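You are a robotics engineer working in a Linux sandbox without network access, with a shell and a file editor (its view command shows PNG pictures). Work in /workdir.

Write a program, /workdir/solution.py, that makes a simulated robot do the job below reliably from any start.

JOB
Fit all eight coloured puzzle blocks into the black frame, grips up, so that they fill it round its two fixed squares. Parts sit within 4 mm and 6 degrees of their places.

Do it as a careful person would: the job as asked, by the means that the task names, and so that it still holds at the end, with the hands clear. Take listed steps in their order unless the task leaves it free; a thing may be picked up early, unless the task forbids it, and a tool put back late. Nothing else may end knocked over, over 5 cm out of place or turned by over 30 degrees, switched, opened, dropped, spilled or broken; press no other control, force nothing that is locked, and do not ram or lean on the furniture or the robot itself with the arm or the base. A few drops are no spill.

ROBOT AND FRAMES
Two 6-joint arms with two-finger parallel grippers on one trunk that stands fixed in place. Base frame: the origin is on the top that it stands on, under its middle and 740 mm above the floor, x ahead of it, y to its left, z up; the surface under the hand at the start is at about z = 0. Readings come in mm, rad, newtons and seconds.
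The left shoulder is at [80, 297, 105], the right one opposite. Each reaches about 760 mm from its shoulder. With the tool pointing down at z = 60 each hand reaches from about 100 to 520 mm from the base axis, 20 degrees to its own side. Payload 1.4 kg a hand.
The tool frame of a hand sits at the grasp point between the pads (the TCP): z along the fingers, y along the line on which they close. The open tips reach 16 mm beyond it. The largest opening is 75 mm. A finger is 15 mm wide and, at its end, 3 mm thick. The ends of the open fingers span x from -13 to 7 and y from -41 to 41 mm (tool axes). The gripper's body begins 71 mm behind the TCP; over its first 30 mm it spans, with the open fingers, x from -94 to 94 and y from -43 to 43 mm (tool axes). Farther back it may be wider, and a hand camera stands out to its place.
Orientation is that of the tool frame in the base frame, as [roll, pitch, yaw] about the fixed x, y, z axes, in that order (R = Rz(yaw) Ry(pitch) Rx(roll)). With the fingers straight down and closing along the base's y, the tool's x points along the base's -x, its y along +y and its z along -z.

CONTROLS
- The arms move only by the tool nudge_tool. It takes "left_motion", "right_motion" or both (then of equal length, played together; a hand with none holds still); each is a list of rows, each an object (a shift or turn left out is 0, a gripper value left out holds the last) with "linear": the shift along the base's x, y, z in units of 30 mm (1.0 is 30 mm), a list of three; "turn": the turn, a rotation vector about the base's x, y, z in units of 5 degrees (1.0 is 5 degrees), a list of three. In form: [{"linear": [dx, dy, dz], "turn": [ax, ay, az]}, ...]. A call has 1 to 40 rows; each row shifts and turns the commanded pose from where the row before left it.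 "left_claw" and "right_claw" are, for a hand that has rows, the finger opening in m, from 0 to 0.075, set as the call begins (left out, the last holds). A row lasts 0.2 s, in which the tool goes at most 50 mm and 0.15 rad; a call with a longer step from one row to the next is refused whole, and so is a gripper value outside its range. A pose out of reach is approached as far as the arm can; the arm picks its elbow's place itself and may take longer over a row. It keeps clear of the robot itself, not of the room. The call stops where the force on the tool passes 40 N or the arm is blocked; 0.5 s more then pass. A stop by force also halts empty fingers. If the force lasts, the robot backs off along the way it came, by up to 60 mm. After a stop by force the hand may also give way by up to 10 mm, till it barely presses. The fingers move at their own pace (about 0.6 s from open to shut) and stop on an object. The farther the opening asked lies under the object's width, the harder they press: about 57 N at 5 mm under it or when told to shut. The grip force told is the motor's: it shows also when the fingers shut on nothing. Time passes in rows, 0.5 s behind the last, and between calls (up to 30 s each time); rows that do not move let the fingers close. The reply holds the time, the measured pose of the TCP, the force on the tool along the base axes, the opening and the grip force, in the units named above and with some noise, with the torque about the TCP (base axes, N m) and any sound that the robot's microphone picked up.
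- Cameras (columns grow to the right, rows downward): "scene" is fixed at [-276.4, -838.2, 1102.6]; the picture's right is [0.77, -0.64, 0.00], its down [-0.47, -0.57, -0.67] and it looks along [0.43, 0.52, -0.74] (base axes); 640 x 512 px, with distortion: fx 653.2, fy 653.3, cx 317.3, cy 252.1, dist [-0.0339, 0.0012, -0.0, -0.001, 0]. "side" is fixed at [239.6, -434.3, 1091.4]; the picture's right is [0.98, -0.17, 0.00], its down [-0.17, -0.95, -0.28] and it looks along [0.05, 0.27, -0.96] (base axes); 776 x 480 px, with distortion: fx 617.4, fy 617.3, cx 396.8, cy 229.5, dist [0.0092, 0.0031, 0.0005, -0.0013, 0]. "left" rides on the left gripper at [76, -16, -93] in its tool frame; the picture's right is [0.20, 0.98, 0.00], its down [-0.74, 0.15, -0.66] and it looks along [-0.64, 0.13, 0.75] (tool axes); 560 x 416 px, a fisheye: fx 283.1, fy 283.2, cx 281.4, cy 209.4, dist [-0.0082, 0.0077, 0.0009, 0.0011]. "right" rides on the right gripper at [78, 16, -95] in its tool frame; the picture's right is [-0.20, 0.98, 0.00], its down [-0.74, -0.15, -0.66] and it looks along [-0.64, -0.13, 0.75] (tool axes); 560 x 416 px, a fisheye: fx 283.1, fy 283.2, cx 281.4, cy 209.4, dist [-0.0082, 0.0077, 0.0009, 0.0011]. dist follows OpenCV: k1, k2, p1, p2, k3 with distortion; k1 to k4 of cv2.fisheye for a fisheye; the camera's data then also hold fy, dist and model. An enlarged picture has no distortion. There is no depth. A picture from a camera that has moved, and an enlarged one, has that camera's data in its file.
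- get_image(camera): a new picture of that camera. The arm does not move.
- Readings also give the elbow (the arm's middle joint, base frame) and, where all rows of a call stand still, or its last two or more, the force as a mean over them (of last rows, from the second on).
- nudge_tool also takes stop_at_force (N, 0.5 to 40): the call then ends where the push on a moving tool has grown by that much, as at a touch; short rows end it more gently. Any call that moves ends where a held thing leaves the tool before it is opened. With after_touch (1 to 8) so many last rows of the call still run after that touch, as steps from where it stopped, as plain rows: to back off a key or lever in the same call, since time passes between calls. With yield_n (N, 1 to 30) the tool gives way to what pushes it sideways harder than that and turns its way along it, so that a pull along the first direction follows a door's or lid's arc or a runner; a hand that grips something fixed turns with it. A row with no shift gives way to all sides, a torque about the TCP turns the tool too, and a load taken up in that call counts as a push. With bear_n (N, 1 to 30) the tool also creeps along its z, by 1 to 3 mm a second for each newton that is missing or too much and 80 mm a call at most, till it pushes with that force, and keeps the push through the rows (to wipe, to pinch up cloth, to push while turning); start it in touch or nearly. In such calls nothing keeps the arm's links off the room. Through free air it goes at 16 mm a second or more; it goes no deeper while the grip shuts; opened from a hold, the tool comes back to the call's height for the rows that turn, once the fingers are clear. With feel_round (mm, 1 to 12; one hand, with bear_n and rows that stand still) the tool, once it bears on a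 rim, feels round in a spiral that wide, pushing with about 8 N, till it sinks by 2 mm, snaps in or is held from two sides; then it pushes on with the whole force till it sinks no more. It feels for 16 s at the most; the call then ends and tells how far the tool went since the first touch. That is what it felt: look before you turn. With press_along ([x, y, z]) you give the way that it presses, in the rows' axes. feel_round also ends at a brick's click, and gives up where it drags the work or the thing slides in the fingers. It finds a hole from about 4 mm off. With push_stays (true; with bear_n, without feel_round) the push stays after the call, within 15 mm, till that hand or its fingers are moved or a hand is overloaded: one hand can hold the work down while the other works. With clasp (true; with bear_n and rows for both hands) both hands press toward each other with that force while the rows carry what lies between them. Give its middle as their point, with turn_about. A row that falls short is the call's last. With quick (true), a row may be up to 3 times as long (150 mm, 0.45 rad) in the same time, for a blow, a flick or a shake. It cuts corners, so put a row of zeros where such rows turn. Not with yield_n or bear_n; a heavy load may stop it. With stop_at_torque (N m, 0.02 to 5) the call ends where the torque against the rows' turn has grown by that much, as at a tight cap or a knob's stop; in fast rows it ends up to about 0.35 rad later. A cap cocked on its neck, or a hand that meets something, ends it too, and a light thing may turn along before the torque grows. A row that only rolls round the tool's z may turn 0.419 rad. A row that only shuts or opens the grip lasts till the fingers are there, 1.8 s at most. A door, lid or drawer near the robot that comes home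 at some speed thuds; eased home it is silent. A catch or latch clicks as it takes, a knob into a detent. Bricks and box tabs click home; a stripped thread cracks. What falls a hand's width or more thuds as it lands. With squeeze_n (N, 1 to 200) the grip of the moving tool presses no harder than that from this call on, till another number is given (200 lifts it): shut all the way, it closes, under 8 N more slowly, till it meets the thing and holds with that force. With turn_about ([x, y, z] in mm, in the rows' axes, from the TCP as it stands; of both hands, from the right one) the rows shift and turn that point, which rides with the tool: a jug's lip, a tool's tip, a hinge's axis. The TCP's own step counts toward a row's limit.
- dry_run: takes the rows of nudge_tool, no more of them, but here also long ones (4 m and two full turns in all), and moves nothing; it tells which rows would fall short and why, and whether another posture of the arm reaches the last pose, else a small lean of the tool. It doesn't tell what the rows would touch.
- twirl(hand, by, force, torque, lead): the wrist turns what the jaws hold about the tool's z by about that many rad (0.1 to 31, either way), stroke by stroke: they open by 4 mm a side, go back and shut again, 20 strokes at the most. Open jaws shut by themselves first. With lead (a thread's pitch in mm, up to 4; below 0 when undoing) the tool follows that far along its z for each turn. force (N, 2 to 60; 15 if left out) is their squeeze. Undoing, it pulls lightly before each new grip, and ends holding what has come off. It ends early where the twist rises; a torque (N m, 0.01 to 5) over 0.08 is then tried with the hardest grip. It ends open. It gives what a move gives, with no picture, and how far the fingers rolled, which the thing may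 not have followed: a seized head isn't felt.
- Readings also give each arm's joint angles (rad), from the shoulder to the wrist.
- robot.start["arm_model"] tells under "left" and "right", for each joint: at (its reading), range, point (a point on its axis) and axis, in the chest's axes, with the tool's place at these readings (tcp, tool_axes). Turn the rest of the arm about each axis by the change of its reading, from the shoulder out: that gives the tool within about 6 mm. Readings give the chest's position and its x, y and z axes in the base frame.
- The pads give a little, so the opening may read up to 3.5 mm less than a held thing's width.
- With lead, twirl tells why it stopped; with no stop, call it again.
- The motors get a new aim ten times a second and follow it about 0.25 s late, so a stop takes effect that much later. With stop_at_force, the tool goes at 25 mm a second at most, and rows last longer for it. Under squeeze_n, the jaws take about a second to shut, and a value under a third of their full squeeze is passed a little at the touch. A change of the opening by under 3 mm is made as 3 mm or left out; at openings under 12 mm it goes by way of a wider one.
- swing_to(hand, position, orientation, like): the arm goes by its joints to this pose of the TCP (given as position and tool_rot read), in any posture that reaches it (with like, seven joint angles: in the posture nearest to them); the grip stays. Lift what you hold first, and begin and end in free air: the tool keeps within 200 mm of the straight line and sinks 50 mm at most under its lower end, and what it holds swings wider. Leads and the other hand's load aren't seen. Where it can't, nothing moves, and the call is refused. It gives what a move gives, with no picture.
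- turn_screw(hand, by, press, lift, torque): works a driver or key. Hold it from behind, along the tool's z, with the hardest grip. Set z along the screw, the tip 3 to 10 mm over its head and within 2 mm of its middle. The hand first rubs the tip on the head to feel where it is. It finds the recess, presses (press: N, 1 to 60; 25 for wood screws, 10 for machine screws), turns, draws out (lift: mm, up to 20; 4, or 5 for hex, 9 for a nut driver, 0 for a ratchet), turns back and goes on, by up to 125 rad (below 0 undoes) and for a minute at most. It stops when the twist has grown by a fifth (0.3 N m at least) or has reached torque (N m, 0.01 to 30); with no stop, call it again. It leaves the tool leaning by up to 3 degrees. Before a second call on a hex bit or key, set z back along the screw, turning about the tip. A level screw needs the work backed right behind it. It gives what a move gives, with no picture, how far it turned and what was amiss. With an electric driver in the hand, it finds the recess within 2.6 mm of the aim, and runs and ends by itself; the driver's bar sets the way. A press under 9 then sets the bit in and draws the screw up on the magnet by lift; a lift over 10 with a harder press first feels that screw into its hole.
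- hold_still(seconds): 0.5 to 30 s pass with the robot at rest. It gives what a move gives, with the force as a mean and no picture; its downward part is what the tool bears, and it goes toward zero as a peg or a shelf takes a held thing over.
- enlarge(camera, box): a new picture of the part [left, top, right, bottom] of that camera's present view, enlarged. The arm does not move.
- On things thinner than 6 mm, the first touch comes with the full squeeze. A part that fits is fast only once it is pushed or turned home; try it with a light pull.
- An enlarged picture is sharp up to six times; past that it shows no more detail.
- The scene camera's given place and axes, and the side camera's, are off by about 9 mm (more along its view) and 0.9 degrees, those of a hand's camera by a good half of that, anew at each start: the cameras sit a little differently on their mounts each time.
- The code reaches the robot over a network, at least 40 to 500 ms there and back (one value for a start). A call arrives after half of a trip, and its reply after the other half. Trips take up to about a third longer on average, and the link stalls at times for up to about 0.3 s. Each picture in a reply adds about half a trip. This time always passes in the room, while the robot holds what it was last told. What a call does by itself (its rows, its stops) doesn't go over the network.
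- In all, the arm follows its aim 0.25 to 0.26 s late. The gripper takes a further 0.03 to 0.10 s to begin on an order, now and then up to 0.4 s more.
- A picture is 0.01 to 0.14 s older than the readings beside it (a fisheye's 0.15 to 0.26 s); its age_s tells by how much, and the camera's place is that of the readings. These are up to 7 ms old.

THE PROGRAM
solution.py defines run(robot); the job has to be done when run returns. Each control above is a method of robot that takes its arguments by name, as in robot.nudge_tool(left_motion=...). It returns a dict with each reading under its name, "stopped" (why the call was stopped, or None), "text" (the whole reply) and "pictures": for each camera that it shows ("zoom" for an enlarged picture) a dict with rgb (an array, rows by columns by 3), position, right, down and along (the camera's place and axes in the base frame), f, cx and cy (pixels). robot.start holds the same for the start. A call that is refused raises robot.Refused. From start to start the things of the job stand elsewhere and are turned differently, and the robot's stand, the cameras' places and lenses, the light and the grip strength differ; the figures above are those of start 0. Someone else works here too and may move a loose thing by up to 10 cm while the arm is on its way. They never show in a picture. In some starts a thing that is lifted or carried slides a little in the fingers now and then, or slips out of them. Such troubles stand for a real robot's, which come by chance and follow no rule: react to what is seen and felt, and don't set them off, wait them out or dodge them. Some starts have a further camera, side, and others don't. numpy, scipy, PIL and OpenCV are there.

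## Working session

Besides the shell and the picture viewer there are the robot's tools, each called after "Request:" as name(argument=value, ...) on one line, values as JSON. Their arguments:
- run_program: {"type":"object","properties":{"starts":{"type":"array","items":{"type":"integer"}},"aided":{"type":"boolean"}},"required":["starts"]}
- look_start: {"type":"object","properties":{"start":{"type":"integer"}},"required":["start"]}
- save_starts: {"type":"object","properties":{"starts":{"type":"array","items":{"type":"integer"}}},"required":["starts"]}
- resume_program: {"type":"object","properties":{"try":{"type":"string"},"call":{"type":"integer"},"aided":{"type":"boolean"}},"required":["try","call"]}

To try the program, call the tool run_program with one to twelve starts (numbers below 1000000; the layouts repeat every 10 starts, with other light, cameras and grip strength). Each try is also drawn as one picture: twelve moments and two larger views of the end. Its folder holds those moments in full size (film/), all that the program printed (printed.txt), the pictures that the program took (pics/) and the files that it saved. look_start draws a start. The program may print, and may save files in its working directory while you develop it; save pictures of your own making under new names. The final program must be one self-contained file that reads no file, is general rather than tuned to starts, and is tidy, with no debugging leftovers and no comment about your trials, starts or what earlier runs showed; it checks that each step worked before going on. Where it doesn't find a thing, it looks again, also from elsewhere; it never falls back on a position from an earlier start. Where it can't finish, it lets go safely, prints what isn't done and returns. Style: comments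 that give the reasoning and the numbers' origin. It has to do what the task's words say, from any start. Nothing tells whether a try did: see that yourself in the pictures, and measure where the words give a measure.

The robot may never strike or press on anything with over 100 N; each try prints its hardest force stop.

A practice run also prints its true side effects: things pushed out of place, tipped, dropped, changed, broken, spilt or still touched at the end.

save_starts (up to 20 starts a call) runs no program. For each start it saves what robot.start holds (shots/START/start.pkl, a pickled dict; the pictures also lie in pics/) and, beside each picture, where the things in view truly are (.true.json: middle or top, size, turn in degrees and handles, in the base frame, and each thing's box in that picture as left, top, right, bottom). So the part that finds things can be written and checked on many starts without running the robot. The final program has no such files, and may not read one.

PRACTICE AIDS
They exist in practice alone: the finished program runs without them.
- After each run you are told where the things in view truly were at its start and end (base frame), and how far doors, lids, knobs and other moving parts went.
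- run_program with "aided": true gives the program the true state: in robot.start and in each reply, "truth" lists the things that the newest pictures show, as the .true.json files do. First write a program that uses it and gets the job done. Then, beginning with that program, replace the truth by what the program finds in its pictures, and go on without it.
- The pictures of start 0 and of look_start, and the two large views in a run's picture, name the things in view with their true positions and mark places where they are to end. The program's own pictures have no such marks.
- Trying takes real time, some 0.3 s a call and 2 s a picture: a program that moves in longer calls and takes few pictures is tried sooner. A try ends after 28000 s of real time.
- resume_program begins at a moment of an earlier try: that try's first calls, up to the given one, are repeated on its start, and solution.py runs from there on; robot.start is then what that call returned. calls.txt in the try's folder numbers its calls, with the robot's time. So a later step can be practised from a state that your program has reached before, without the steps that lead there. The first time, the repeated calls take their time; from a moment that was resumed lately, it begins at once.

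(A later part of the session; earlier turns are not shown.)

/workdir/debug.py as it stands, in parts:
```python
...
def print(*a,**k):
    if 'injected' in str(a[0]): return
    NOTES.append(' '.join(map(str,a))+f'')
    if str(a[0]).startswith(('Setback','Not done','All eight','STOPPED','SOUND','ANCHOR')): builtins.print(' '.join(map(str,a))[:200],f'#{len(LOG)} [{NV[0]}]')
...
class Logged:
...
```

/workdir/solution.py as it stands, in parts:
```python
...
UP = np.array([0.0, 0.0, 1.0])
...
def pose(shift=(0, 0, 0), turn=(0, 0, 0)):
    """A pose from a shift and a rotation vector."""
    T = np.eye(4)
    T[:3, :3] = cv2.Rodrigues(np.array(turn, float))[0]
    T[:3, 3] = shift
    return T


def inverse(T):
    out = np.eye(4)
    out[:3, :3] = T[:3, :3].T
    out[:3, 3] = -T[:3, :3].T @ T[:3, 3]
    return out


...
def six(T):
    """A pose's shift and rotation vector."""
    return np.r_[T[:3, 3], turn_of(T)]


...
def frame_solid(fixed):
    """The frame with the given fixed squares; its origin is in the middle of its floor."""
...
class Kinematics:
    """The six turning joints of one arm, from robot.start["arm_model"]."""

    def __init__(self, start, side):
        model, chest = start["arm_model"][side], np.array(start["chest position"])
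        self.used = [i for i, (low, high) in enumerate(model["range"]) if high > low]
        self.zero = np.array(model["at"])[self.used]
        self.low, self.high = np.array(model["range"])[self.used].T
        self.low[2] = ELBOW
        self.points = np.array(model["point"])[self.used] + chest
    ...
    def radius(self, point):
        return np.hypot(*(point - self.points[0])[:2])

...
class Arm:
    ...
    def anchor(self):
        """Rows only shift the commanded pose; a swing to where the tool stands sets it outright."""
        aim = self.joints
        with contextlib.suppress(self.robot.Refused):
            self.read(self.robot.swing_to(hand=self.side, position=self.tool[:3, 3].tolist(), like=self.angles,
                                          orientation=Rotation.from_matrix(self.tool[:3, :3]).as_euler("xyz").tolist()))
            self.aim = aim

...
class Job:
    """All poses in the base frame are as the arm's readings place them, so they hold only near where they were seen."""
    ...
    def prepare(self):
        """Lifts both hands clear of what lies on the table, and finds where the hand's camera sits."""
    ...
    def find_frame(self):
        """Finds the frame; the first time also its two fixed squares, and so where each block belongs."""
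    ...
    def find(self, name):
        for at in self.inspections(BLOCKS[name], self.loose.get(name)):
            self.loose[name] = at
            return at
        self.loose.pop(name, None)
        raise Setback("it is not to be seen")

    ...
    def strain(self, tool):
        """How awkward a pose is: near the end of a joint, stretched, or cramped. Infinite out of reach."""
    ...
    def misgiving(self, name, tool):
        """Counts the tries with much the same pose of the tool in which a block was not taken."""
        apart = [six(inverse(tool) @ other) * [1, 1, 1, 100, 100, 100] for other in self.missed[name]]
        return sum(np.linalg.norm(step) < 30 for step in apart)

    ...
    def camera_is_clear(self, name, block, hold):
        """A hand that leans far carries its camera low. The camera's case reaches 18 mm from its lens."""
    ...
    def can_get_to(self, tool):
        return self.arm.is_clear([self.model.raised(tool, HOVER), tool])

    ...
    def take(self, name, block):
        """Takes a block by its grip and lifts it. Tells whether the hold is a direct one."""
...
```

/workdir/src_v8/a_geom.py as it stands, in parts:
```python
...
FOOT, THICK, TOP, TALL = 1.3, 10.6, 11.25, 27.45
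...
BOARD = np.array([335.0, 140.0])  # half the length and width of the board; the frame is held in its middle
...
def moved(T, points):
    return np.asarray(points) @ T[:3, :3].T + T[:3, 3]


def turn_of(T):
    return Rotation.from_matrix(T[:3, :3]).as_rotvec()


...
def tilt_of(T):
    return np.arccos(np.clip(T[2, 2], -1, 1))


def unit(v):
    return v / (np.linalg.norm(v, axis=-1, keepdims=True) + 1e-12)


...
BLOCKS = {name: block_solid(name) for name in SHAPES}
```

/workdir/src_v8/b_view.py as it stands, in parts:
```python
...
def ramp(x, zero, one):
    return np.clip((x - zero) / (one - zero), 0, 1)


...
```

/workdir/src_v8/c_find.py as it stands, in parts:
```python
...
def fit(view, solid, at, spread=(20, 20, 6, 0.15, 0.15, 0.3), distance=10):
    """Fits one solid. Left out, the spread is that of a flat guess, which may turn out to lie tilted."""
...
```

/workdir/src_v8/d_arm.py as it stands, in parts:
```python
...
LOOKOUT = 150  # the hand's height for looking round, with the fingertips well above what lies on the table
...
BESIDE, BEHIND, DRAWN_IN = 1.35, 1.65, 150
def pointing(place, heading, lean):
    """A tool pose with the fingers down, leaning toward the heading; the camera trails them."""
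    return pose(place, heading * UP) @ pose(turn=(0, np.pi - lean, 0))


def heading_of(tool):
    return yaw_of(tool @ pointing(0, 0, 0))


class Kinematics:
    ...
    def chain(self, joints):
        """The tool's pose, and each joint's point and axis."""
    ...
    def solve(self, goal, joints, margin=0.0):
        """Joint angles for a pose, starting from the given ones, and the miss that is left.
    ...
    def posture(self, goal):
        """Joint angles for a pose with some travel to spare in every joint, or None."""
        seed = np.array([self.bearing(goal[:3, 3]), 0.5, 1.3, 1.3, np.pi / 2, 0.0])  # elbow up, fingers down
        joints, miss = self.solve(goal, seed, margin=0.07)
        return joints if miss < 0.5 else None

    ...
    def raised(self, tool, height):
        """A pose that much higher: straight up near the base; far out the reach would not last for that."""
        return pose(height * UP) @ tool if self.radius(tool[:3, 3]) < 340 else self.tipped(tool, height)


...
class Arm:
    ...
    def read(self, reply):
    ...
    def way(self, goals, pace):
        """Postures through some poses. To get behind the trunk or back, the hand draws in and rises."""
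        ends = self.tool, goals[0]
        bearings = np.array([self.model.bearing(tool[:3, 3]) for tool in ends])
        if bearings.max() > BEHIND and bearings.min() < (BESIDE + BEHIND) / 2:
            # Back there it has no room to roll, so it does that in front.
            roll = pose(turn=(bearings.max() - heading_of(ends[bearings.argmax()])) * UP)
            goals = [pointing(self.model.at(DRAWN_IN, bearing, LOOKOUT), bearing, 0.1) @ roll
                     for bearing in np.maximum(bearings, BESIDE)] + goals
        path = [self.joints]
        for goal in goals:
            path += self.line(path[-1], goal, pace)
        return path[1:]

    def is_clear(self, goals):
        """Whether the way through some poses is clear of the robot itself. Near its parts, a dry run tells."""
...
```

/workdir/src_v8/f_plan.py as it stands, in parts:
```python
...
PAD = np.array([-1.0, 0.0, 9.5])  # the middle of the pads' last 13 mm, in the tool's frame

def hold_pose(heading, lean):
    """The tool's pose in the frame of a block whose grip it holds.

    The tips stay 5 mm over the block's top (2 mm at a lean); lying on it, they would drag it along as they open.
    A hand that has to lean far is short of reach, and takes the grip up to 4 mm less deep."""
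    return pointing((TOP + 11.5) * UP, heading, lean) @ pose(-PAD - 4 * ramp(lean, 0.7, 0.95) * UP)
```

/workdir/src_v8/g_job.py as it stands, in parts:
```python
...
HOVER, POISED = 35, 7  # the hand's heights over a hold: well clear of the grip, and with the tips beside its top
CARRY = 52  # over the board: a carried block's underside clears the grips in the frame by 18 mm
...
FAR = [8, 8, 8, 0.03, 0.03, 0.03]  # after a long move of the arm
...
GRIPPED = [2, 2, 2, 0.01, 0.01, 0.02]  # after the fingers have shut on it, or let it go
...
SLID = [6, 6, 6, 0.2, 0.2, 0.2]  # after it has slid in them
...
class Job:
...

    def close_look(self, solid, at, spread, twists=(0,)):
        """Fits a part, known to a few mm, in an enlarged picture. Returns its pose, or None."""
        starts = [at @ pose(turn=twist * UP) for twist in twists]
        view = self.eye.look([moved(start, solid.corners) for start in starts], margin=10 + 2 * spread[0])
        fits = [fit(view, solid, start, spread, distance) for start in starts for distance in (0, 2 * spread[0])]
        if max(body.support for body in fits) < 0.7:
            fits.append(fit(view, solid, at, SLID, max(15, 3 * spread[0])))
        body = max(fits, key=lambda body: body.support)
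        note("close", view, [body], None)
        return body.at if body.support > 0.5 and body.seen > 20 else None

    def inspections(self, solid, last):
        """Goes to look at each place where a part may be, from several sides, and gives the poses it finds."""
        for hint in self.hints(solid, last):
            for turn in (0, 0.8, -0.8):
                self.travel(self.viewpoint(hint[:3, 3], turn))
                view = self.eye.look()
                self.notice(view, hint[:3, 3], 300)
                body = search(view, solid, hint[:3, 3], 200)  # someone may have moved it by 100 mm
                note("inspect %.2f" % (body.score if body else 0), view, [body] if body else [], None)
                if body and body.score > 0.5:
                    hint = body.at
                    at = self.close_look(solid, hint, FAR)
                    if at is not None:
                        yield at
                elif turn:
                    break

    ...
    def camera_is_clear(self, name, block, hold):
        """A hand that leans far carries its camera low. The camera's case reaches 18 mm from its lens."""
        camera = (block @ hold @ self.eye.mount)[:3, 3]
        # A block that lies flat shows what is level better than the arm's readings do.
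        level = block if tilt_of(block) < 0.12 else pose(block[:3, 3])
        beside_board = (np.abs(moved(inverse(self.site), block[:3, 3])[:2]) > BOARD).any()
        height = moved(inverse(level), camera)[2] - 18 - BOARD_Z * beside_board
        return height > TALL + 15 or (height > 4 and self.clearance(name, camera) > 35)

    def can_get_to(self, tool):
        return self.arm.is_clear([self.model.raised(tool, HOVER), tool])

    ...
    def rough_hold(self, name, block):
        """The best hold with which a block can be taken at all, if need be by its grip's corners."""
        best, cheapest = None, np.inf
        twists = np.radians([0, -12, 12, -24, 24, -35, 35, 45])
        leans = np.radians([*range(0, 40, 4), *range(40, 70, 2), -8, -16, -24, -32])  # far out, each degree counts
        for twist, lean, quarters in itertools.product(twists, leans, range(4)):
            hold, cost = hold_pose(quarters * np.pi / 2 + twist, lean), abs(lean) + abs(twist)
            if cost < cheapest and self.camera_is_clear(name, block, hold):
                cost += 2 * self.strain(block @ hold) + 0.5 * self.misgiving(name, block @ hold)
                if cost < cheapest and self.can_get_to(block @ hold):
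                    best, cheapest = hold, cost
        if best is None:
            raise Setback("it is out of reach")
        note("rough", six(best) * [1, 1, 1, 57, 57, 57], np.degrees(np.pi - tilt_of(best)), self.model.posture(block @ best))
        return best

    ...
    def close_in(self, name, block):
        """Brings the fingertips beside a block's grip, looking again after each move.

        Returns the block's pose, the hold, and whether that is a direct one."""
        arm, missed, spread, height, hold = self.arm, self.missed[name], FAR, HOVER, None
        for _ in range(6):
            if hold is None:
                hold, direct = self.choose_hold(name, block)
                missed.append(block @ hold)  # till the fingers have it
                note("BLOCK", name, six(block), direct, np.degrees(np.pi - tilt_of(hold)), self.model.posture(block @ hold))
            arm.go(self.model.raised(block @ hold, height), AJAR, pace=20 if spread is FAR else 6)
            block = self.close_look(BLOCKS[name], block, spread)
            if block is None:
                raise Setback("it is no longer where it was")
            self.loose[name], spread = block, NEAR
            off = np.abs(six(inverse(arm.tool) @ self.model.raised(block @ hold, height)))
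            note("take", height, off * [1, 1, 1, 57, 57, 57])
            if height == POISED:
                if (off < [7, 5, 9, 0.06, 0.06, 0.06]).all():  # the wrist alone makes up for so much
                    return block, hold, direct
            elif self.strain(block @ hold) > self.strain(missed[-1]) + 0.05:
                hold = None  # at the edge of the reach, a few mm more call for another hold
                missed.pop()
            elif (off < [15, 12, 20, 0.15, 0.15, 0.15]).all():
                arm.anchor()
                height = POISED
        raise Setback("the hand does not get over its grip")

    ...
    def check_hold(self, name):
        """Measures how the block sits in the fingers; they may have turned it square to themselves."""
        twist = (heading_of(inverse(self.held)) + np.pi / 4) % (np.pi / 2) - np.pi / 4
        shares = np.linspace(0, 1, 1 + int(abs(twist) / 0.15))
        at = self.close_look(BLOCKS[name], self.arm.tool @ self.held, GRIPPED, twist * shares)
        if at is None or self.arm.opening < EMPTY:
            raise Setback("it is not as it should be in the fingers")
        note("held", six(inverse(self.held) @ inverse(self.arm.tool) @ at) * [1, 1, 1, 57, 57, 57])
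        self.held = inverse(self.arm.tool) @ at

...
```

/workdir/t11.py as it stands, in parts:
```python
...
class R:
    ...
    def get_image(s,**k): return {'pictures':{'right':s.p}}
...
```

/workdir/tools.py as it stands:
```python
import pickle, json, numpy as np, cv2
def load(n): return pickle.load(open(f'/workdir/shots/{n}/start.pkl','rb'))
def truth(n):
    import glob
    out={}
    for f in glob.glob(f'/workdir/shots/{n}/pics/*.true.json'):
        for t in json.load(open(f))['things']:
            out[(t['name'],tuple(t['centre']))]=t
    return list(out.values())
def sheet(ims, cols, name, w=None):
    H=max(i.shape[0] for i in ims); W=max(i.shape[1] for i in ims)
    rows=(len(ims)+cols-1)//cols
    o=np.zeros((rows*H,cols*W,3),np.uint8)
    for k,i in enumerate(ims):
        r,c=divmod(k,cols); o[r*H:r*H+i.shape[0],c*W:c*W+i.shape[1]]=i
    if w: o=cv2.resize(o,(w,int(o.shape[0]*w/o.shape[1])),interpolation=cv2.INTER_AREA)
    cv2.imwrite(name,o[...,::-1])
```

```bash
cd /workdir; ls runs/035_start204; ls runs/035_start204/pics | wc -l; ls runs/035_start204/pics | tail -12; tail -45 runs/035_start204/calls.txt | cut -c1-220; grep "teal" runs/036_start204/notes.txt | cut -c1-200 | head; grep -A12 "^rough" runs/036_start204/notes.txt | grep -v inch | cut -c1-180 | tail -40
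```

```text
calls.txt
film
film.png
pics
printed.txt
solution.py
298
565_right.json
565_right.png
566_zoom.json
566_zoom.png
568_zoom.json
568_zoom.png
573_right.json
573_right.png
574_zoom.json
574_zoom.png
576_zoom.json
576_zoom.png
478 929.1 s get_image
479 929.6 s enlarge
480 934.9 s nudge_tool
481 935.0 s enlarge
482 938.6 s nudge_tool
483 941.4 s nudge_tool
484 942.2 s swing_to
485 947.7 s nudge_tool
486 947.8 s get_image
487 948.4 s enlarge
488 952.9 s nudge_tool
489 953.0 s get_image
490 953.5 s enlarge
491 959.2 s nudge_tool
492 959.3 s enlarge
493 962.5 s nudge_tool
494 965.4 s nudge_tool
495 966.1 s swing_to
496 971.7 s nudge_tool
497 971.8 s get_image
498 972.3 s enlarge
499 976.8 s nudge_tool
500 976.8 s get_image
501 977.3 s enlarge
502 982.5 s nudge_tool
503 982.6 s enlarge
504 986.0 s nudge_tool
505 988.8 s nudge_tool
506 989.6 s swing_to
507 995.1 s nudge_tool
508 995.2 s get_image
509 995.8 s enlarge
510 1000.3 s nudge_tool
511 1000.4 s get_image
512 1000.8 s enlarge
513 1005.9 s nudge_tool
514 1006.0 s enlarge
515 1008.9 s nudge_tool
516 1011.9 s nudge_tool
517 1012.7 s swing_to
518 1018.2 s nudge_tool
519 1018.3 s get_image
520 1019.0 s enlarge
521 1021.3 s nudge_tool
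522 1021.4 s enlarge
BLOCK teal [ 724.87 -355.12   -1.46   -0.02    0.06   -2.84] False 52.00 [-0.13  1.06  0.82  0.38  1.38 -0.11] #393
BLOCK teal [ 728.42 -360.45    1.82   -0.02    0.06   -2.83] False 52.00 [-0.14  1.1   0.75  0.43  1.36 -0.12] #395
BLOCK teal [ 489.98 -338.3     2.68    0.04   -0.06    3.11] True 0.00 [-0.01  0.69  1.24  1.23  1.53 -1.55] #425
gate [ 0.   10.88  0.    4.72  2.62  2.1 ] teal [0.76 0.12 0.14] z 12.07 tilt 1.01 target [0.32 0.01 0.22] 0.50 #445
gate [ 0.   10.73  0.    1.72  2.12  2.02] teal [-0.18 -1.34  0.15] z 11.82 tilt 1.32 target [0.3  0.03 0.22] 0.51 #449
entered teal [-0.08  0.13  0.04] z 7.05 tilt 0.69 target [0.3  0.03 0.22] 0.51 #453
floor teal [ 0.51  0.13 -0.05] z 0.26 tilt 0.52 target [0.15 0.01 0.2 ] 0.66 #459
seat teal 0.95 0.39 0.02 | pur [-0.34 -0.07  0.29] ora [-0.41 -0.18  0.23] red [ 0.66 -0.25  0.09] whi [ 0.22 -0.48  0.12] gre [0.5  0.39 0.02] yel [ 0.67 -0.13  0.01] blu [0.46 0.44 0.53] tea [0.77 0
seat teal 0.90 0.00 0.08 | tea [ 0.61 -0.05  0.03] #464
rough [ -6.39   0.    29.85   0.   143.26   0.  ] 36.00 [ 0.37  0.83  1.04  0.87  1.59 -0.08] #229
BLOCK yellow [ 548.27 -119.07    0.05   -0.1     0.21    0.43] False 36.00 [ 0.37  0.83  1.04  0.87  1.59 -0.08] #229
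      go [ 3.77 -6.14  3.52 -4.19  2.97 -2.55] [ 1.54 -1.21  1.86 -0.1   0.38  0.33] #230
   [61] close yel 0.88/208
take 35 [3.21 2.3  0.51 0.1  0.41 0.6 ] #231
      go [ 0.93  3.42 -6.39 -2.08  1.06  5.5 ] [ 1.86 -0.39 -0.4  -0.07  0.28 -0.27] #233
   [62] close yel 0.87/197
take 7 [2.27 2.62 0.17 0.14 0.31 0.47] #234
--
rough [ -5.88   0.    30.28   0.   147.24   0.  ] 32.00 [-0.3   0.83  1.06  0.72  1.45 -0.13] #311
BLOCK blue [ 593.92 -447.26    1.42    0.04    0.02   -0.12] False 32.00 [-0.3   0.83  1.06  0.72  1.45 -0.13] #311
      go [-2.28 -2.59 -6.2   2.31 -2.58 -4.51] [2.61 1.1  2.3  0.03 0.39 0.19] #312
   [78] close blu 0.85/206
take 35 [4.99 5.38 2.95 0.28 0.36 0.16] #313
      go [-2.33 -2.28 -3.76  1.69 -0.71  1.44] [ 1.66  1.12  1.79 -0.06  0.25 -0.16] #315
   [79] close blu 0.80/192
take 7 [2.23 2.25 2.37 0.01 0.35 0.22] #316
--
rough [  10.48   -2.23   29.86 -155.56   16.35   75.87] 52.00 [-0.13  1.06  0.82  0.38  1.38 -0.11] #393
BLOCK teal [ 724.87 -355.12   -1.46   -0.02    0.06   -2.84] False 52.00 [-0.13  1.06  0.82  0.38  1.38 -0.11] #393
      go [ -2.31  -1.83 -13.69   9.45  -2.78  -1.12] [4.77 1.12 2.63 0.02 0.36 0.05] #394
   [95] close tea 0.80/220
take 35 [9.18 6.79 2.43 0.49 0.41 0.32] #395
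rough [  10.48   -2.23   29.86 -155.56   16.35   75.87] 52.00 [-0.14  1.1   0.75  0.43  1.36 -0.12] #395
BLOCK teal [ 728.42 -360.45    1.82   -0.02    0.06   -2.83] False 52.00 [-0.14  1.1   0.75  0.43  1.36 -0.12] #395
      go [-2.43 -7.13  0.67 -7.27 -0.92  0.83] [ 5.17  1.57  2.34 -0.15  0.77  0.04] #396
   [96] close tea 0.75/227
take 35 [5.62 1.69 2.97 0.11 0.76 0.03] #397
      go [-2.58 -1.61 -4.87  1.29 -0.86 -0.37] [ 2.56  1.62  1.44 -0.1   0.3  -0.01] #399
   [97] close tea 0.80/221
take 7 [3.16 2.48 1.32 0.13 0.17 0.12] #400
```

```bash
cd /workdir; python3 - <<'E'
import pickle
d=pickle.load(open('shots/4/start.pkl','rb'))
open('resume_head.py','w').write('\nARM_MODEL='+repr(d['arm_model'])+'''
def resumed(robot):
    L=Logged(robot); s=dict(robot.start); builtins.print('keys',[k for k in s if not k.startswith(('left','right'))])
    s.setdefault('arm_model',ARM_MODEL); s['pictures']={}
    for c in ('scene','right'):
        r=robot.get_image(camera=c); p=dict(s['pictures']); p.update(r['pictures']); s.update(r); s['pictures']=p
    L.start=s
    return L
''')
E
cat > probe3.py <<'E'

def run(robot):
    L=resumed(robot); job=Job(L); m=job.model
    try:
        job.arm.anchor(); m0=job.eye.mount.copy(); job.prepare(); builtins.print('mount',six(job.eye.mount@inverse(m0))); job.find_frame()
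        job.puzzle
    except Exception as e: builtins.print('E',e)
    try:
        job.site=pose([414,-202,13],-np.pi/4*UP) if job.site is None else job.site
        if not job.puzzle:
            job.puzzle=type('P',(),{'solid':frame_solid([]),'places':{'teal':np.eye(4)}})()
        job.loose={'teal':pose([712,-353,8])}
        b=job.find('teal'); builtins.print('found',six(b),m.radius(b[:3,3]))
        job.take('teal',b)
    except Exception as e: builtins.print('E',repr(e))
    open('notes.txt','w').write('\n'.join(NOTES))
E
cat src/[a-y]_*.py debug.py resume_head.py probe3.py > solution.py; python3 -c "import solution"
```

```text
(no output)
```

Request:
resume_program(try="035_start204", call=496)

```text
start 204: the program ran to its end; ended at 1004 s after 16 calls; force stops 0; side effects: none; picture: runs/037_start204/film.png
truly, at the start (base frame, mm): puzzle block middle [184.0, 59.0, 20.0], turned 53.0 degrees; puzzle block middle [382.0, 3.0, 22.0], turned -74.0 degrees; puzzle block middle [592.0, -463.0, 22.0], turned 173.0 degrees; puzzle block middle [242.0, -12.0, 22.0], turned -87.0 degrees; puzzle block middle [553.0, -118.0, 18.0], turned 24.0 degrees; puzzle block middle [422.0, -428.0, 19.0], turned -58.0 degrees; puzzle block middle [240.0, -172.0, 22.0], turned 163.0 degrees; puzzle block middle [712.0, -353.0, 22.0], turned 17.0 degrees; orange t-shirt middle [342.0, 246.0, 34.0], its own corners (two of the hem, then the upper outer ends) [[283.0, 199.0, 2.0], [330.0, 263.0, 2.0], [427.0, 183.0, 1.0], [244.0, 264.0, 1.0]], the middle of its top edge [449.0, 266.0, 2.0], 18% lying open; puzzle frame middle [414.0, -202.0, 16.0], turned -45.0 degrees; puzzle board middle [414.0, -202.0, 7.0], turned -45.0 degrees
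truly, at the end (base frame, mm): puzzle block middle [392.0, -151.0, 27.0], turned -45.0 degrees; puzzle block middle [421.0, -165.0, 27.0], turned 135.0 degrees; puzzle block middle [455.0, -186.0, 27.0], turned -45.0 degrees; puzzle block middle [470.0, -215.0, 27.0], turned -45.0 degrees; puzzle block middle [378.0, -179.0, 27.0], turned -45.0 degrees; puzzle block middle [406.0, -222.0, 27.0], turned -44.0 degrees; puzzle block middle [420.0, -250.0, 27.0], turned -45.0 degrees; puzzle block middle [712.0, -353.0, 22.0], turned 17.0 degrees; orange t-shirt middle [342.0, 246.0, 34.0], its own corners (two of the hem, then the upper outer ends) [[283.0, 199.0, 2.0], [330.0, 263.0, 2.0], [427.0, 183.0, 1.0], [244.0, 264.0, 1.0]], the middle of its top edge [449.0, 266.0, 2.0], 18% lying open; green t-shirt middle [863.0, -274.0, 38.0], its own corners (two of the hem, then the upper outer ends) [[919.0, -298.0, 2.0], [855.0, -285.0, 1.0], [807.0, -192.0, 1.0], [888.0, -223.0, 1.0]], the middle of its top edge [847.0, -250.0, 64.0], 16% lying open; puzzle frame middle [414.0, -201.0, 16.0], turned -45.0 degrees; puzzle board middle [414.0, -202.0, 7.0], turned -45.0 degrees
keys ['stopped', 'text', 't', 'chest position', 'chest axes', 'pictures', 'arm_model']
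mount [ 0.3  -3.36  4.57  0.    0.    0.  ]
found [ 724.91 -356.15   -0.38   -0.03    0.06   -2.85] 667.4809910947081
E Setback('it is out of reach')
```

```bash
cd /workdir; cut -c1-220 runs/037_start204/notes.txt; grep -h "^BLOCK teal \[ 7" runs/0[12]*_start*4/notes.txt runs/0[12]*_start*4/printed.txt 2>/dev/null | cut -c1-160
```

```text
      go [ 1.43 -1.75 -2.6  -1.65 -0.08 -0.56] [ 1.05 -0.48  1.04  0.02  0.34  0.11] #2
      go [-2.99 -7.46 -0.79 -0.28 -1.15  2.63] [ 0.36  0.72  2.58  0.04  0.49 -0.32] #6
   [1] inspect 0.66 fra 0.66/241
   [2] close fra 0.76/458
squares [(2, 2), (6, 5)] [0. 0. 1. 1.] #9
      go [ -1.28  -4.04  -1.28 -22.53   0.2   -8.17] [ 6.88  1.1   1.04 -0.05  1.59  0.41] #10
   [3] inspect 0.92 tea 0.92/214
   [4] close tea 0.88/249
rough [  10.48   -2.23   29.86 -155.56   16.35   75.87] 52.00 [-0.13  1.07  0.8   0.4   1.38 -0.11] #12
BLOCK teal [ 724.91 -356.15   -0.38   -0.03    0.06   -2.85] False 52.00 [-0.13  1.07  0.8   0.4   1.38 -0.11] #12
      go [ -2.14   1.21 -12.28   5.34  -1.84  -1.4 ] [ 3.42  1.3   1.3  -0.03  0.33  0.07] #13
   [5] close tea 0.81/227
take 35 [6.99 6.27 0.98 0.7  0.58 0.59] #14
BLOCK teal [ 724.48 -356.68   -2.67   -0.03    0.06   -2.85] False 54.00 [-0.13  1.03  0.91  0.3   1.38 -0.1 ] #590
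BLOCK teal [ 728.39 -361.04    1.67   -0.03    0.06   -2.84] False 52.00 [-0.14  1.11  0.72  0.45  1.37 -0.12] #592
BLOCK teal [ 722.02 -355.67   -3.94   -0.05    0.07   -2.85] False 52.00 [-0.13  1.07  0.8   0.41  1.38 -0.1 ] #374
BLOCK teal [ 727.29 -360.57    1.88   -0.05    0.08   -2.84] False 52.00 [-0.14  1.12  0.68  0.48  1.36 -0.11] #376
BLOCK teal [ 723.   -357.37   -2.98   -0.04    0.07   -2.86] False 54.00 [-0.13  1.03  0.91  0.31  1.38 -0.09] #358
BLOCK teal [ 727.46 -360.47    1.84   -0.04    0.07   -2.84] False 54.00 [-0.14  1.06  0.84  0.35  1.36 -0.1 ] #360
BLOCK teal [ 722.06 -358.14   -3.13   -0.05    0.05   -2.85] False 52.00 [-0.13  1.07  0.81  0.41  1.4  -0.11] #348
BLOCK teal [ 727.18 -360.68    2.11   -0.04    0.05   -2.85] False 52.00 [-0.13  1.1   0.72  0.46  1.38 -0.12] #350
BLOCK teal [ 722.48 -357.67   -3.82   -0.05    0.06   -2.86] False 54.00 [-0.13  1.03  0.91  0.31  1.39 -0.09] #674
BLOCK teal [ 727.72 -360.77    1.77   -0.04    0.07   -2.85] False 54.00 [-0.14  1.06  0.83  0.36  1.37 -0.1 ] #678
BLOCK teal [ 722.85 -357.63   -3.19   -0.05    0.06   -2.86] False 54.00 [-0.05  1.04  0.87  0.35  1.78  0.2 ] #708
BLOCK teal [ 728.94 -360.14    1.11   -0.04    0.06   -2.85] False 52.00 [-0.05  1.13  0.67  0.49  1.75  0.19] #713
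BLOCK teal [ 722.86 -357.82   -2.57   -0.04    0.06   -2.86] False #450
BLOCK teal [ 723.4  -356.45   -2.56   -0.04    0.06   -2.86] False #476
BLOCK teal [ 723.65 -357.82   -2.68   -0.04    0.06   -2.86] False #506
BLOCK teal [ 723.72 -358.08   -2.7    -0.04    0.06   -2.86] False #533
BLOCK teal [ 722.65 -357.39   -4.01   -0.05    0.06   -2.86] False 54.00 [-0.13  1.03  0.91  0.31  1.39 -0.1 ] #399
BLOCK teal [ 728.18 -360.91    1.7    -0.05    0.06   -2.85] False 54.00 [-0.14  1.07  0.81  0.37  1.37 -0.11] #401
```

```bash
cd /workdir; cat > t38.py <<'E'
from dev import *
names='red green blue orange yellow white purple teal'.split()
L={0:((378,-237,-45),[(173,62),(469,-132),(319,-368),(93,-161),(588,-319),(406,-385),(291,15),(632,-471)]),
1:((414,-202,-45),[(285,23),(500,-103),(389,-353),(193,-50),(600,-222),(515,-422),(222,-224),(677,-408)]),
2:((414,-202,-45),[(187,63),(463,-63),(617,-471),(231,-24),(606,-305),(553,-382),(175,-94),(369,-367)]),
3:((300,-185,-90),[(361,164),(401,-45),(258,-390),(290,140),(291,-51),(291,-489),(156,-177),(405,-493)]),
4:((414,-202,-45),[(184,59),(382,3),(592,-463),(242,-12),(553,-118),(422,-428),(240,-172),(712,-353)]),
5:((378,-237,-45),[(193,-18),(484,-158),(537,-400),(72,-140),(563,-236),(557,-488),(208,-247),(626,-320)]),
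6:((414,-202,-45),[(157,27),(385,-23),(508,-384),(122,-88),(582,-170),(562,-435),(303,25),(666,-311)]),
7:((414,-202,-45),[(204,107),(330,-42),(512,-378),(223,4),(576,-247),(300,-280),(224,-155),(666,-290)]),
8:((378,-237,-45),[(156,32),(344,-22),(255,-315),(125,-73),(474,-136),(549,-417),(197,-180),(355,-400)]),
9:((414,-202,-45),[(207,-59),(381,12),(639,-301),(156,35),(537,-260),(571,-363),(276,59),(343,-279)])}
for k,n in enumerate(names):
    P=[moved(inverse(pose([c[0],c[1],0],np.radians(c[2])*UP)),[*p[k],0])[:2] for c,p in L.values()]
    print(n,' '.join('(%4.0f,%4.0f)'%tuple(q) for q in P))
class R: pass
r=R(); r.start=load(4); r.Refused=Exception; job=Job(r); m=job.model
print(job.eye.mount); print(m.points,m.tool[:3,3])
E
python3 t38.py
```

```text
red (-356,  66) (-250,  68) (-348,  27) (-349,  61) (-347,  22) (-286,  24) (-344, -20) (-367,  70) (-347,  33) (-247, -45)
green ( -10, 139) (  -9, 131) ( -64, 133) (-140, 101) (-168, 122) (  19, 131) (-147, 106) (-173,  54) (-176, 128) (-175, 128)
blue (  51,-134) (  89,-124) ( 334, -47) ( 205, -42) ( 310, -59) ( 228,  -3) ( 195, -62) ( 194, -55) ( -32,-142) ( 229,  89)
orange (-255,-148) (-264, -49) (-255,  -4) (-325, -10) (-256,  13) (-285,-148) (-287,-126) (-281,  11) (-295, -63) (-350, -15)
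yellow ( 206,  91) ( 146, 117) ( 209,  63) (-134,  -9) (  39, 158) ( 130, 132) (  96, 141) ( 146,  83) (  -4, 139) ( 128,  46)
white ( 124, -85) ( 227, -84) ( 226, -29) ( 304,  -9) ( 165,-154) ( 304, -51) ( 269, -60) ( -25,-136) ( 248,  -6) ( 225,  -3)
purple (-240, 117) (-120,-151) (-245, -93) (  -8,-144) (-144,-102) (-113,-127) (-239,  82) (-168,-101) (-168, -88) (-282,  87)
teal ( 345,  14) ( 332,  40) (  85,-148) ( 308, 105) ( 317, 104) ( 234, 117) ( 255, 101) ( 240, 116) (  99,-132) (   4,-105)
[[ -0.203  -0.738  -0.643  77.865]
 [  0.979  -0.152  -0.135  16.639]
 [  0.002  -0.657   0.754 -94.764]
 [  0.      0.      0.      1.   ]]
[[  60.  -300.2   64.1]
 [  80.  -300.   105. ]
 [ 195.1 -299.   342.6]
 [ 446.6 -296.9  361.6]
 [ 485.  -296.6  287. ]
 [ 445.  -296.6  252.3]] [ 399.  -294.6  122. ]
```

```bash
cd /workdir; grep -v " dry " runs/036_start208/notes.txt | grep -B22 "Setback" | cut -c1-200; grep -c "" runs/035_start207/calls.txt; awk '{print $4}' runs/035_start207/calls.txt | uniq -c | awk '{n+=$1; if($1>6) print n, $1, $2}'
```

```text
   [90] inspect 0.99 whi 0.99/161
   [91] close whi 0.89/174
BLOCK white [ 548.15 -411.17   12.89   -0.03   -0.05    1.39] True 0.00 [-0.14  0.97  0.72  1.4   1.56 -1.54] #393
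      go [  1.17 -14.75   5.56 -11.27  -1.21  -5.26] [ 0.92  2.98  5.48 -1.16  0.12  0.37] #394
   [92] close whi 0.90/143
take 35 [3.06 1.35 3.34 1.13 0.28 0.48] #395
      go [ 4.76  4.26 19.42 -7.69  1.38  0.04] [ 1.99 -2.8  -6.86  0.91 -0.1   0.26] #397
   [93] close whi 0.83/120
take 7 [2.82 4.76 8.7  1.05 0.33 0.33] #398
      inch [  0.    31.98   0.    13.27 -17.59  -4.92] [ 4.4  22.28 12.8  12.55  9.6  11.6 ] #398
      inch [  0.    22.61   0.     2.62 -20.37  -0.  ] [ 4.4  22.88 12.8   7.85 12.52  8.57] #399
      inch [  0.    17.36   0.     0.   -16.09  -0.  ] [ 4.4  27.53 12.8   7.92 13.66  8.57] #400
      inch [ 0.   10.09  0.   -0.   -9.94 -0.  ] [ 4.4  31.58 12.8   7.92 13.88  8.57] #401
      inch [ 0.   -4.28  0.    0.   -6.87 -0.  ] [ 4.4  23.16 12.8   7.92 19.17  8.57] #402
      inch [ 0.   -4.03  0.    0.    3.97 -0.  ] [ 4.4  27.96 12.8   7.92 15.43  8.57] #403
      inch [ 0.   -3.22  0.    0.    0.   -0.  ] [ 4.4  33.98 12.8   7.92 14.18  8.57] #404
      inch [ 0.   -0.    0.   -0.   -3.33 -0.  ] [ 4.4  31.99 12.8   7.92 14.18  8.57] #405
      inch [ 0.   -0.    0.   -0.    2.45 -0.  ] [ 4.4  31.99 12.8   7.92 15.83  8.57] #406
      inch [ 0.   -0.    0.   -2.17  2.9  -0.  ] [ 4.4  31.99 12.8   7.92 17.71  8.57] #407
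      inch [ 0.    6.92  0.    7.77  2.28 -0.  ] [ 4.4  31.99 12.8  11.52 18.17  8.57] #408
      inch [  0.   -13.91   0.    -7.6   -2.64  -0.  ] [ 4.4  13.92 12.8   7.85 14.08  8.57] #409
at grip [ 0.02  2.08  5.2  -1.76 -1.28  0.11] #410
Setback with the white block: the fingers do not get to its grip
986
49 8 nudge_tool
86 7 nudge_tool
131 14 nudge_tool
152 9 nudge_tool
176 12 nudge_tool
229 8 nudge_tool
331 96 dry_run
440 105 dry_run
575 133 dry_run
713 133 dry_run
734 21 nudge_tool
759 13 nudge_tool
783 13 nudge_tool
805 8 nudge_tool
821 8 nudge_tool
839 11 nudge_tool
865 14 nudge_tool
878 12 nudge_tool
899 14 nudge_tool
918 11 nudge_tool
942 10 nudge_tool
980 13 nudge_tool
```

View /workdir/runs/035_start207/film.png

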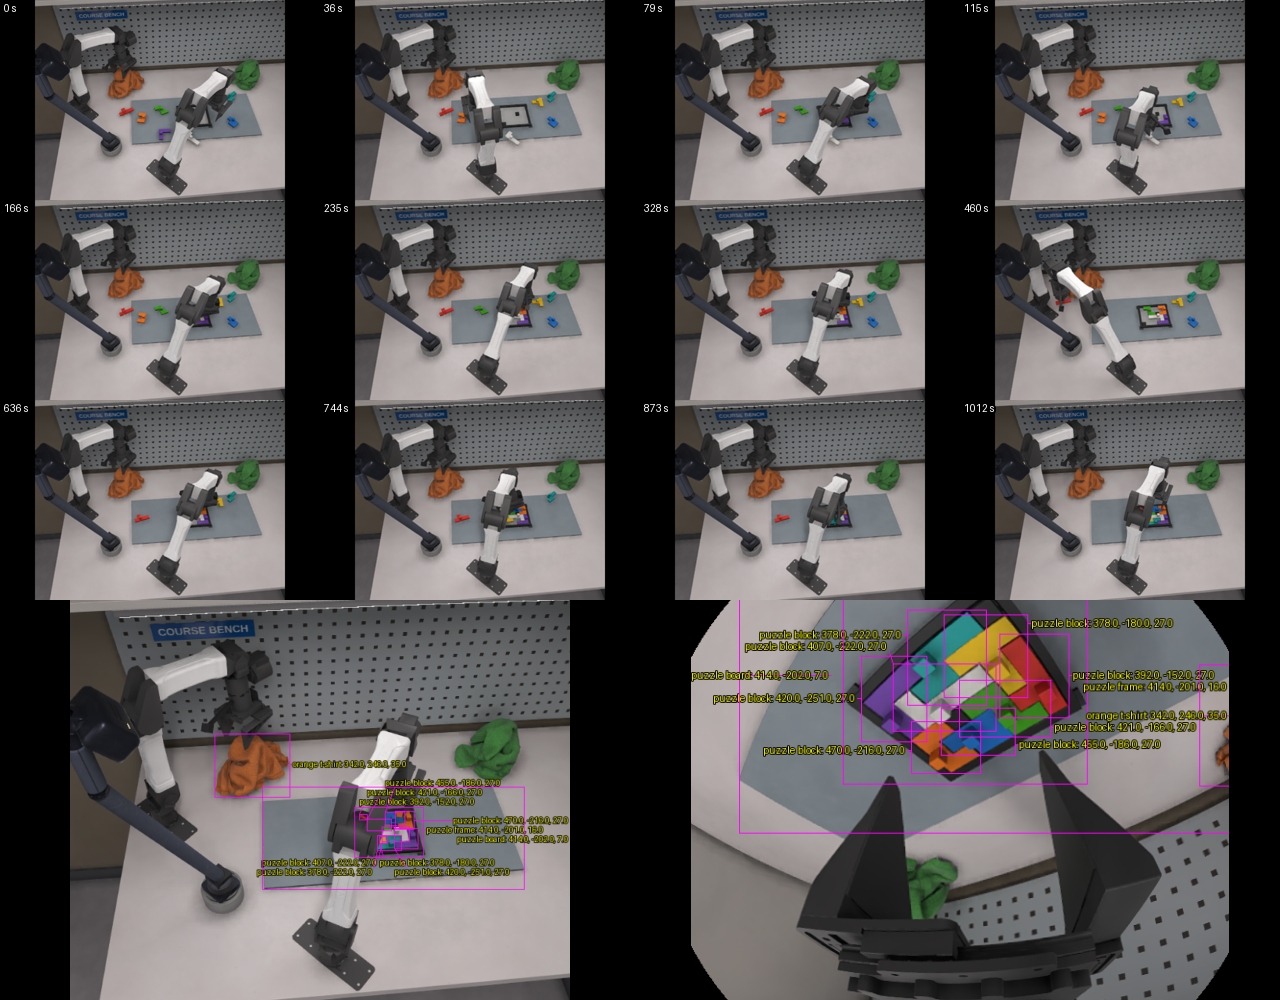

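```bash
cd /workdir; python3 - <<'E'
def sub(f,a,b):
    t=open(f).read(); assert t.count(a)==1,(f,a,t.count(a)); open(f,'w').write(t.replace(a,b))
sub('src/f_plan.py','''def hold_pose(heading, lean):''','''def hold_pose(heading, lean, bank=0.0):''')
sub('src/f_plan.py','''takes the grip up to 4 mm less deep."""
    return pointing((TOP + 11.5) * UP, heading, lean) @ pose(-PAD - 4 * ramp(lean, 0.7, 0.95) * UP)''',
'''takes the grip up to 4 mm less deep. Banked about its
    heading, it carries the camera higher and can lean farther; it then grips higher, to spare the lower finger."""
    aim = pose((TOP + 11.5 + 7 * bank) * UP, heading * UP) @ pose(turn=(bank, 0, 0))
    return aim @ pointing(0, 0, lean) @ pose(-PAD - 4 * ramp(lean, 0.7, 0.95) * UP)''')
sub('src/g_job.py','''        beside_board = (np.abs(moved(inverse(self.site), block[:3, 3])[:2]) > BOARD).any()
''','''        # Over the first 30 mm past the board's edge, a block sinks from lying on it to lying on the table.
        beside_board = ramp((np.abs(moved(inverse(self.site), block[:3, 3])[:2]) - BOARD).max(), 0, 30)
''')
sub('src/g_job.py','''        for twist, lean, quarters in itertools.product(twists, leans, range(4)):
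            hold, cost = hold_pose(quarters * np.pi / 2 + twist, lean), abs(lean) + abs(twist)
''','''        banks = np.radians([0, 12, 25])  # with more, the upper finger would pass over the grip
        for bank, twist, lean, quarters in itertools.product(banks, twists, leans, range(4)):
            hold, cost = hold_pose(quarters * np.pi / 2 + twist, lean, bank), abs(lean) + abs(twist) + 3 * bank
''')
sub('src/g_job.py','''    def close_look(self, solid, at, spread, twists=(0,)):
        """Fits a part, known to a few mm, in an enlarged picture. Returns its pose, or None."""
        starts = [at @ pose(turn=twist * UP) for twist in twists]
''','''    def close_look(self, solid, starts, spread):
        """Fits a part, within a few mm of one of some poses, in an enlarged picture. Returns its pose, or None."""
''')
sub('src/g_job.py',"fits.append(fit(view, solid, at, SLID, max(15, 3 * spread[0])))","fits.append(fit(view, solid, starts[0], SLID, max(15, 3 * spread[0])))")
sub('src/g_job.py',"at = self.close_look(solid, hint, FAR)","at = self.close_look(solid, [hint], FAR)")
sub('src/g_job.py',"block = self.close_look(BLOCKS[name], block, spread)","block = self.close_look(BLOCKS[name], [block], spread)")
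sub('src/g_job.py','''        twist = (heading_of(inverse(self.held)) + np.pi / 4) % (np.pi / 2) - np.pi / 4
        shares = np.linspace(0, 1, 1 + int(abs(twist) / 0.15))
        at = self.close_look(BLOCKS[name], self.arm.tool @ self.held, GRIPPED, twist * shares)
''','''        faces = moved(pose(turn=turn_of(self.held)), [(1, 0, 0), (0, 1, 0), (-1, 0, 0), (0, -1, 0)])
        face = faces[faces[:, 1].argmax()]  # the grip's side that looks most along the tool's y
        axis, angle = unit(np.cross(face, (0, 1, 0))), np.arccos(min(face[1], 1))
        starts = [self.arm.tool @ pose(PAD, turn * axis) @ pose(-PAD) @ self.held
                  for turn in np.linspace(0, angle, 1 + int(angle / 0.15))]
        at = self.close_look(BLOCKS[name], starts, GRIPPED)
''')
sub('src/g_job.py',"return self.arm.is_clear([self.model.raised(tool, HOVER), tool])","return self.arm.is_clear([self.model.raised(tool, CARRY), tool])")
sub('src/d_arm.py','''        """Postures through some poses. To get behind the trunk or back, the hand draws in and rises."""
        ends = self.tool, goals[0]
        bearings = np.array([self.model.bearing(tool[:3, 3]) for tool in ends])
        if bearings.max() > BEHIND and bearings.min() < (BESIDE + BEHIND) / 2:
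            # Back there it has no room to roll, so it does that in front.
            roll = pose(turn=(bearings.max() - heading_of(ends[bearings.argmax()])) * UP)
            goals = [pointing(self.model.at(DRAWN_IN, bearing, LOOKOUT), bearing, 0.1) @ roll
                     for bearing in np.maximum(bearings, BESIDE)] + goals
''','''        """Postures through some poses. The hand draws in to pass the trunk or the other hand, and rolls elsewhere."""
        model, ends = self.model, (self.tool, goals[0])
        bearings = np.array([model.bearing(tool[:3, 3]) for tool in ends])
        leftmost, most = ends[bearings.argmax()], bearings.max()
        if most > BEHIND and bearings.min() < (BESIDE + BEHIND) / 2:
            roll = pose(turn=(most - heading_of(leftmost)) * UP)
            goals = [pointing(model.at(DRAWN_IN, bearing, LOOKOUT), bearing, 0.1) @ roll
                     for bearing in np.maximum(bearings, BESIDE)] + goals
        elif leftmost[1, 3] > 50 and np.ptp(bearings) > 0.3:
            # This point lies 150 mm short of the trunk, and 250 mm short of the other hand.
            bearing = min(most, 1.2)
            place = model.at(330, bearing, max(tool[2, 3] for tool in ends))
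            goals = [pose(place, (bearing - most) * UP) @ pose(-leftmost[:3, 3]) @ leftmost] + goals
''')
E
cat > t39.py <<'E'
from dev import *
class R: pass
r=R(); r.start=load(4); r.Refused=Exception; job=Job(r); m=job.model
job.puzzle=type('P',(),{'solid':frame_solid([])})()
job.can_get_to=lambda t:True
m0=job.eye.mount.copy()
for dz in (-5,0,5):
  job.eye.mount=pose([0,0,dz])@m0
  for off in (0,1):
    for yaw in (0,22,45,68):
        out=[]
        for R_ in range(650,730,8):
            b=pose([60+R_,-300,1])@pose(turn=(0,-.06,0))@pose(turn=np.radians(yaw)*UP)
            job.site=pose([60+R_-(370 if off else 300),-300,13])
            t=time.time()
            try:
                h=job.rough_hold('teal',b); out.append('%d:%d/%d'%(R_,np.degrees(np.pi-tilt_of(h)),np.degrees(np.arcsin(h[2,1]))))
            except Setback: break
        print(dz,off,yaw,' '.join(out),'%.1fs'%(time.time()-t))
E
python3 t39.py
```

```text
Still running in the background as job /tmp/bash_jobs.1000/fe53fe4c24a9 (pid 9815).
```

```bash
cat /tmp/bash_jobs.1000/fe53fe4c24a9/stdout; cat /tmp/bash_jobs.1000/fe53fe4c24a9/stderr; top -b -n1 | head -12
```

```text
top - 22:30:24 up 10:31,  0 users,  load average: 1.30, 1.00, 0.76
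Tasks: 84 total, 2 running, 82 sleep, 0 d-sleep, 0 stopped, 0 zombie
%Cpu(s): 50.0 us,  2.4 sy,  0.0 ni, 45.2 id,  0.0 wa,  0.0 hi,  0.0 si,  2.4 st 
MiB Mem :   3984.7 total,   3261.9 free,    466.5 used,    551.3 buff/cache     
MiB Swap:      0.0 total,      0.0 free,      0.0 used.   3518.2 avail Mem 

  PID USER      PR  NI    VIRT    RES    SHR S  %CPU  %MEM     TIME+ COMMAND
 9819 agent     20   0  420300 104924  52412 R  97.4   2.6  10:11.45 python3.13
 2385 root      20   0       0      0      0 I   4.9   0.0   5:13.61 kdamond.0
    1 root      10 -10   68128  14724   9928 S   0.0   0.4   5:48.84 process_a+
    2 root      20   0       0      0      0 S   0.0   0.0   0:00.02 kthreadd
    3 root      20   0       0      0      0 S   0.0   0.0   0:00.00 pool_work+
```

```bash
cd /workdir; kill -- -$(cat /tmp/bash_jobs.1000/fe53fe4c24a9/pid); python3 - <<'E'
def sub(f,a,b):
    t=open(f).read(); assert t.count(a)==1,(f,a,t.count(a)); open(f,'w').write(t.replace(a,b))
sub('src/d_arm.py','''        joints, miss = self.solve(goal, seed, margin=0.07)
''','''        tool, points, _ = self.chain(seed)
        links = np.linalg.norm(np.diff(points[[1, 2, 3, 5]], axis=0), axis=1)
        wrist = moved(goal @ inverse(tool), points[5])
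        if np.linalg.norm(wrist - self.at(self.radius(points[1]), self.bearing(wrist), points[1, 2])) > links.sum():
            return None  # beyond the outstretched arm; that spares the search
        joints, miss = self.solve(goal, seed, margin=0.07)
''')
E
sed -i 's/for dz in (-5,0,5)/for dz in (0,5)/; s/for yaw in (0,22,45,68)/for yaw in (0,45)/; s/range(650,730,8)/range(660,730,8)/' t39.py; timeout 500 python3 -u t39.py
```

```text
0 0 0 660:48/0 668:49/0 676:52/0 684:54/0 692:54/0 700:54/0 708:54/0 716:56/12 724:56/12 1.8s
0 0 45 660:54/0 668:52/0 676:54/0 684:54/0 692:54/0 700:54/0 708:54/0 716:56/12 724:61/24 2.0s
0 1 0 660:48/0 668:49/0 676:49/0 684:49/0 692:49/0 700:52/12 708:52/12 716:57/24 724:57/24 1.8s
0 1 45 660:49/0 668:49/0 676:49/0 684:49/0 692:49/0 700:52/12 708:57/24 716:57/24 724:57/24 1.9s
5 0 0 660:48/0 668:49/0 676:52/0 684:52/0 692:52/0 700:52/0 708:54/12 716:54/12 724:59/24 1.9s
5 0 45 660:49/0 668:52/0 676:52/0 684:52/0 692:52/0 700:52/0 708:54/12 716:59/24 724:59/24 1.9s
5 1 0 660:48/0 668:48/0 676:48/0 684:48/0 692:51/11 700:51/11 708:56/24 716:56/24 724:56/24 1.7s
5 1 45 660:48/0 668:48/0 676:48/0 684:48/0 692:56/24 700:56/24 708:56/24 716:56/24 724:56/24 1.8s
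```

```bash
cd /workdir; python3 - <<'E'
from dev import *
b=pose([728.4,-360.5,1.8],[-0.02,0.06,-2.83]); print(b[:3,2])
E
sed -i 's/pose(turn=(0,-.06,0))/pose(turn=(0,.045,0))/; s/range(660,730,8)/range(660,730,6)/' t39.py; timeout 500 python3 -u t39.py
```

```text
[ 0.02  -0.039  0.999]
0 0 0 660:54/0 666:54/0 672:54/0 678:54/0 684:54/0 690:54/0 696:56/12 702:56/12 708:61/24 714:61/24 720:61/24 1.4s
0 0 45 660:54/0 666:54/0 672:54/0 678:54/0 684:54/0 690:56/12 696:61/24 702:61/24 708:61/24 714:61/24 720:61/24 1.5s
0 1 0 660:49/0 666:49/0 672:49/0 678:52/12 684:52/12 690:57/24 696:57/24 702:57/24 708:57/24 1.6s
0 1 45 660:49/0 666:49/0 672:57/24 678:57/24 684:57/24 690:57/24 696:57/24 702:57/24 708:57/24 1.6s
5 0 0 660:52/0 666:52/0 672:52/0 678:52/0 684:54/12 690:54/12 696:59/24 702:59/24 708:59/24 714:59/24 1.5s
5 0 45 660:52/0 666:52/0 672:52/0 678:54/12 684:59/24 690:59/24 696:59/24 702:59/24 708:59/24 714:59/24 1.5s
5 1 0 660:48/0 666:51/11 672:51/11 678:51/11 684:56/24 690:56/24 696:56/24 702:56/24 1.6s
5 1 45 660:51/11 666:56/24 672:56/24 678:56/24 684:56/24 690:56/24 696:56/24 702:56/24 1.6s
```

```bash
cd /workdir; cat > bank.py <<'E'

# practice only: each far block is first taken with a banked hold
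_choose=Job.choose_hold; _take=Job.take; DONE={}
def choose_hold(self,name,block):
    if name in DONE or self.model.radius(block[:3,3])<480: return _choose(self,name,block)
    best,cheapest=None,np.inf; bank=np.radians([25,25,12][len(DONE)%3])
    for twist,lean,q in itertools.product(np.radians([0,-12,12,-24,24,-35,35,45]),np.radians(range(60,46,-2)),range(4)):
        hold=hold_pose(q*np.pi/2+twist,lean,bank); T=block@hold
        off=np.arctan2(T[1,2],T[0,2])-self.model.bearing(T[:3,3])
        cost=-3*lean+abs(twist)+2*abs(np.sin(off/2))*2+.5*self.misgiving(name,T)
        if cost<cheapest and self.camera_is_clear(name,block,hold) and self.strain(T)<.5 and self.can_get_to(T): best,cheapest,info=hold,cost,np.degrees([twist,lean,bank])
    if best is None: return _choose(self,name,block)
    print('BANK',name,info)
    return best,False
def take(self,name,block):
    r=_take(self,name,block); DONE[name]=1; return r
Job.choose_hold=choose_hold; Job.take=take
def next_block(self,last):
    w=[n for n in BLOCKS if n not in self.placed and self.tries[n]<9]
    far=[n for n in w if n not in DONE and n in self.loose and self.model.radius(self.loose[n][:3,3])>480]
    return far[0] if far else None
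Job.next_block=next_block
E
cat src/[a-y]_*.py debug.py bank.py > solution.py; python3 -c "import solution"
```

```text
(no output)
```

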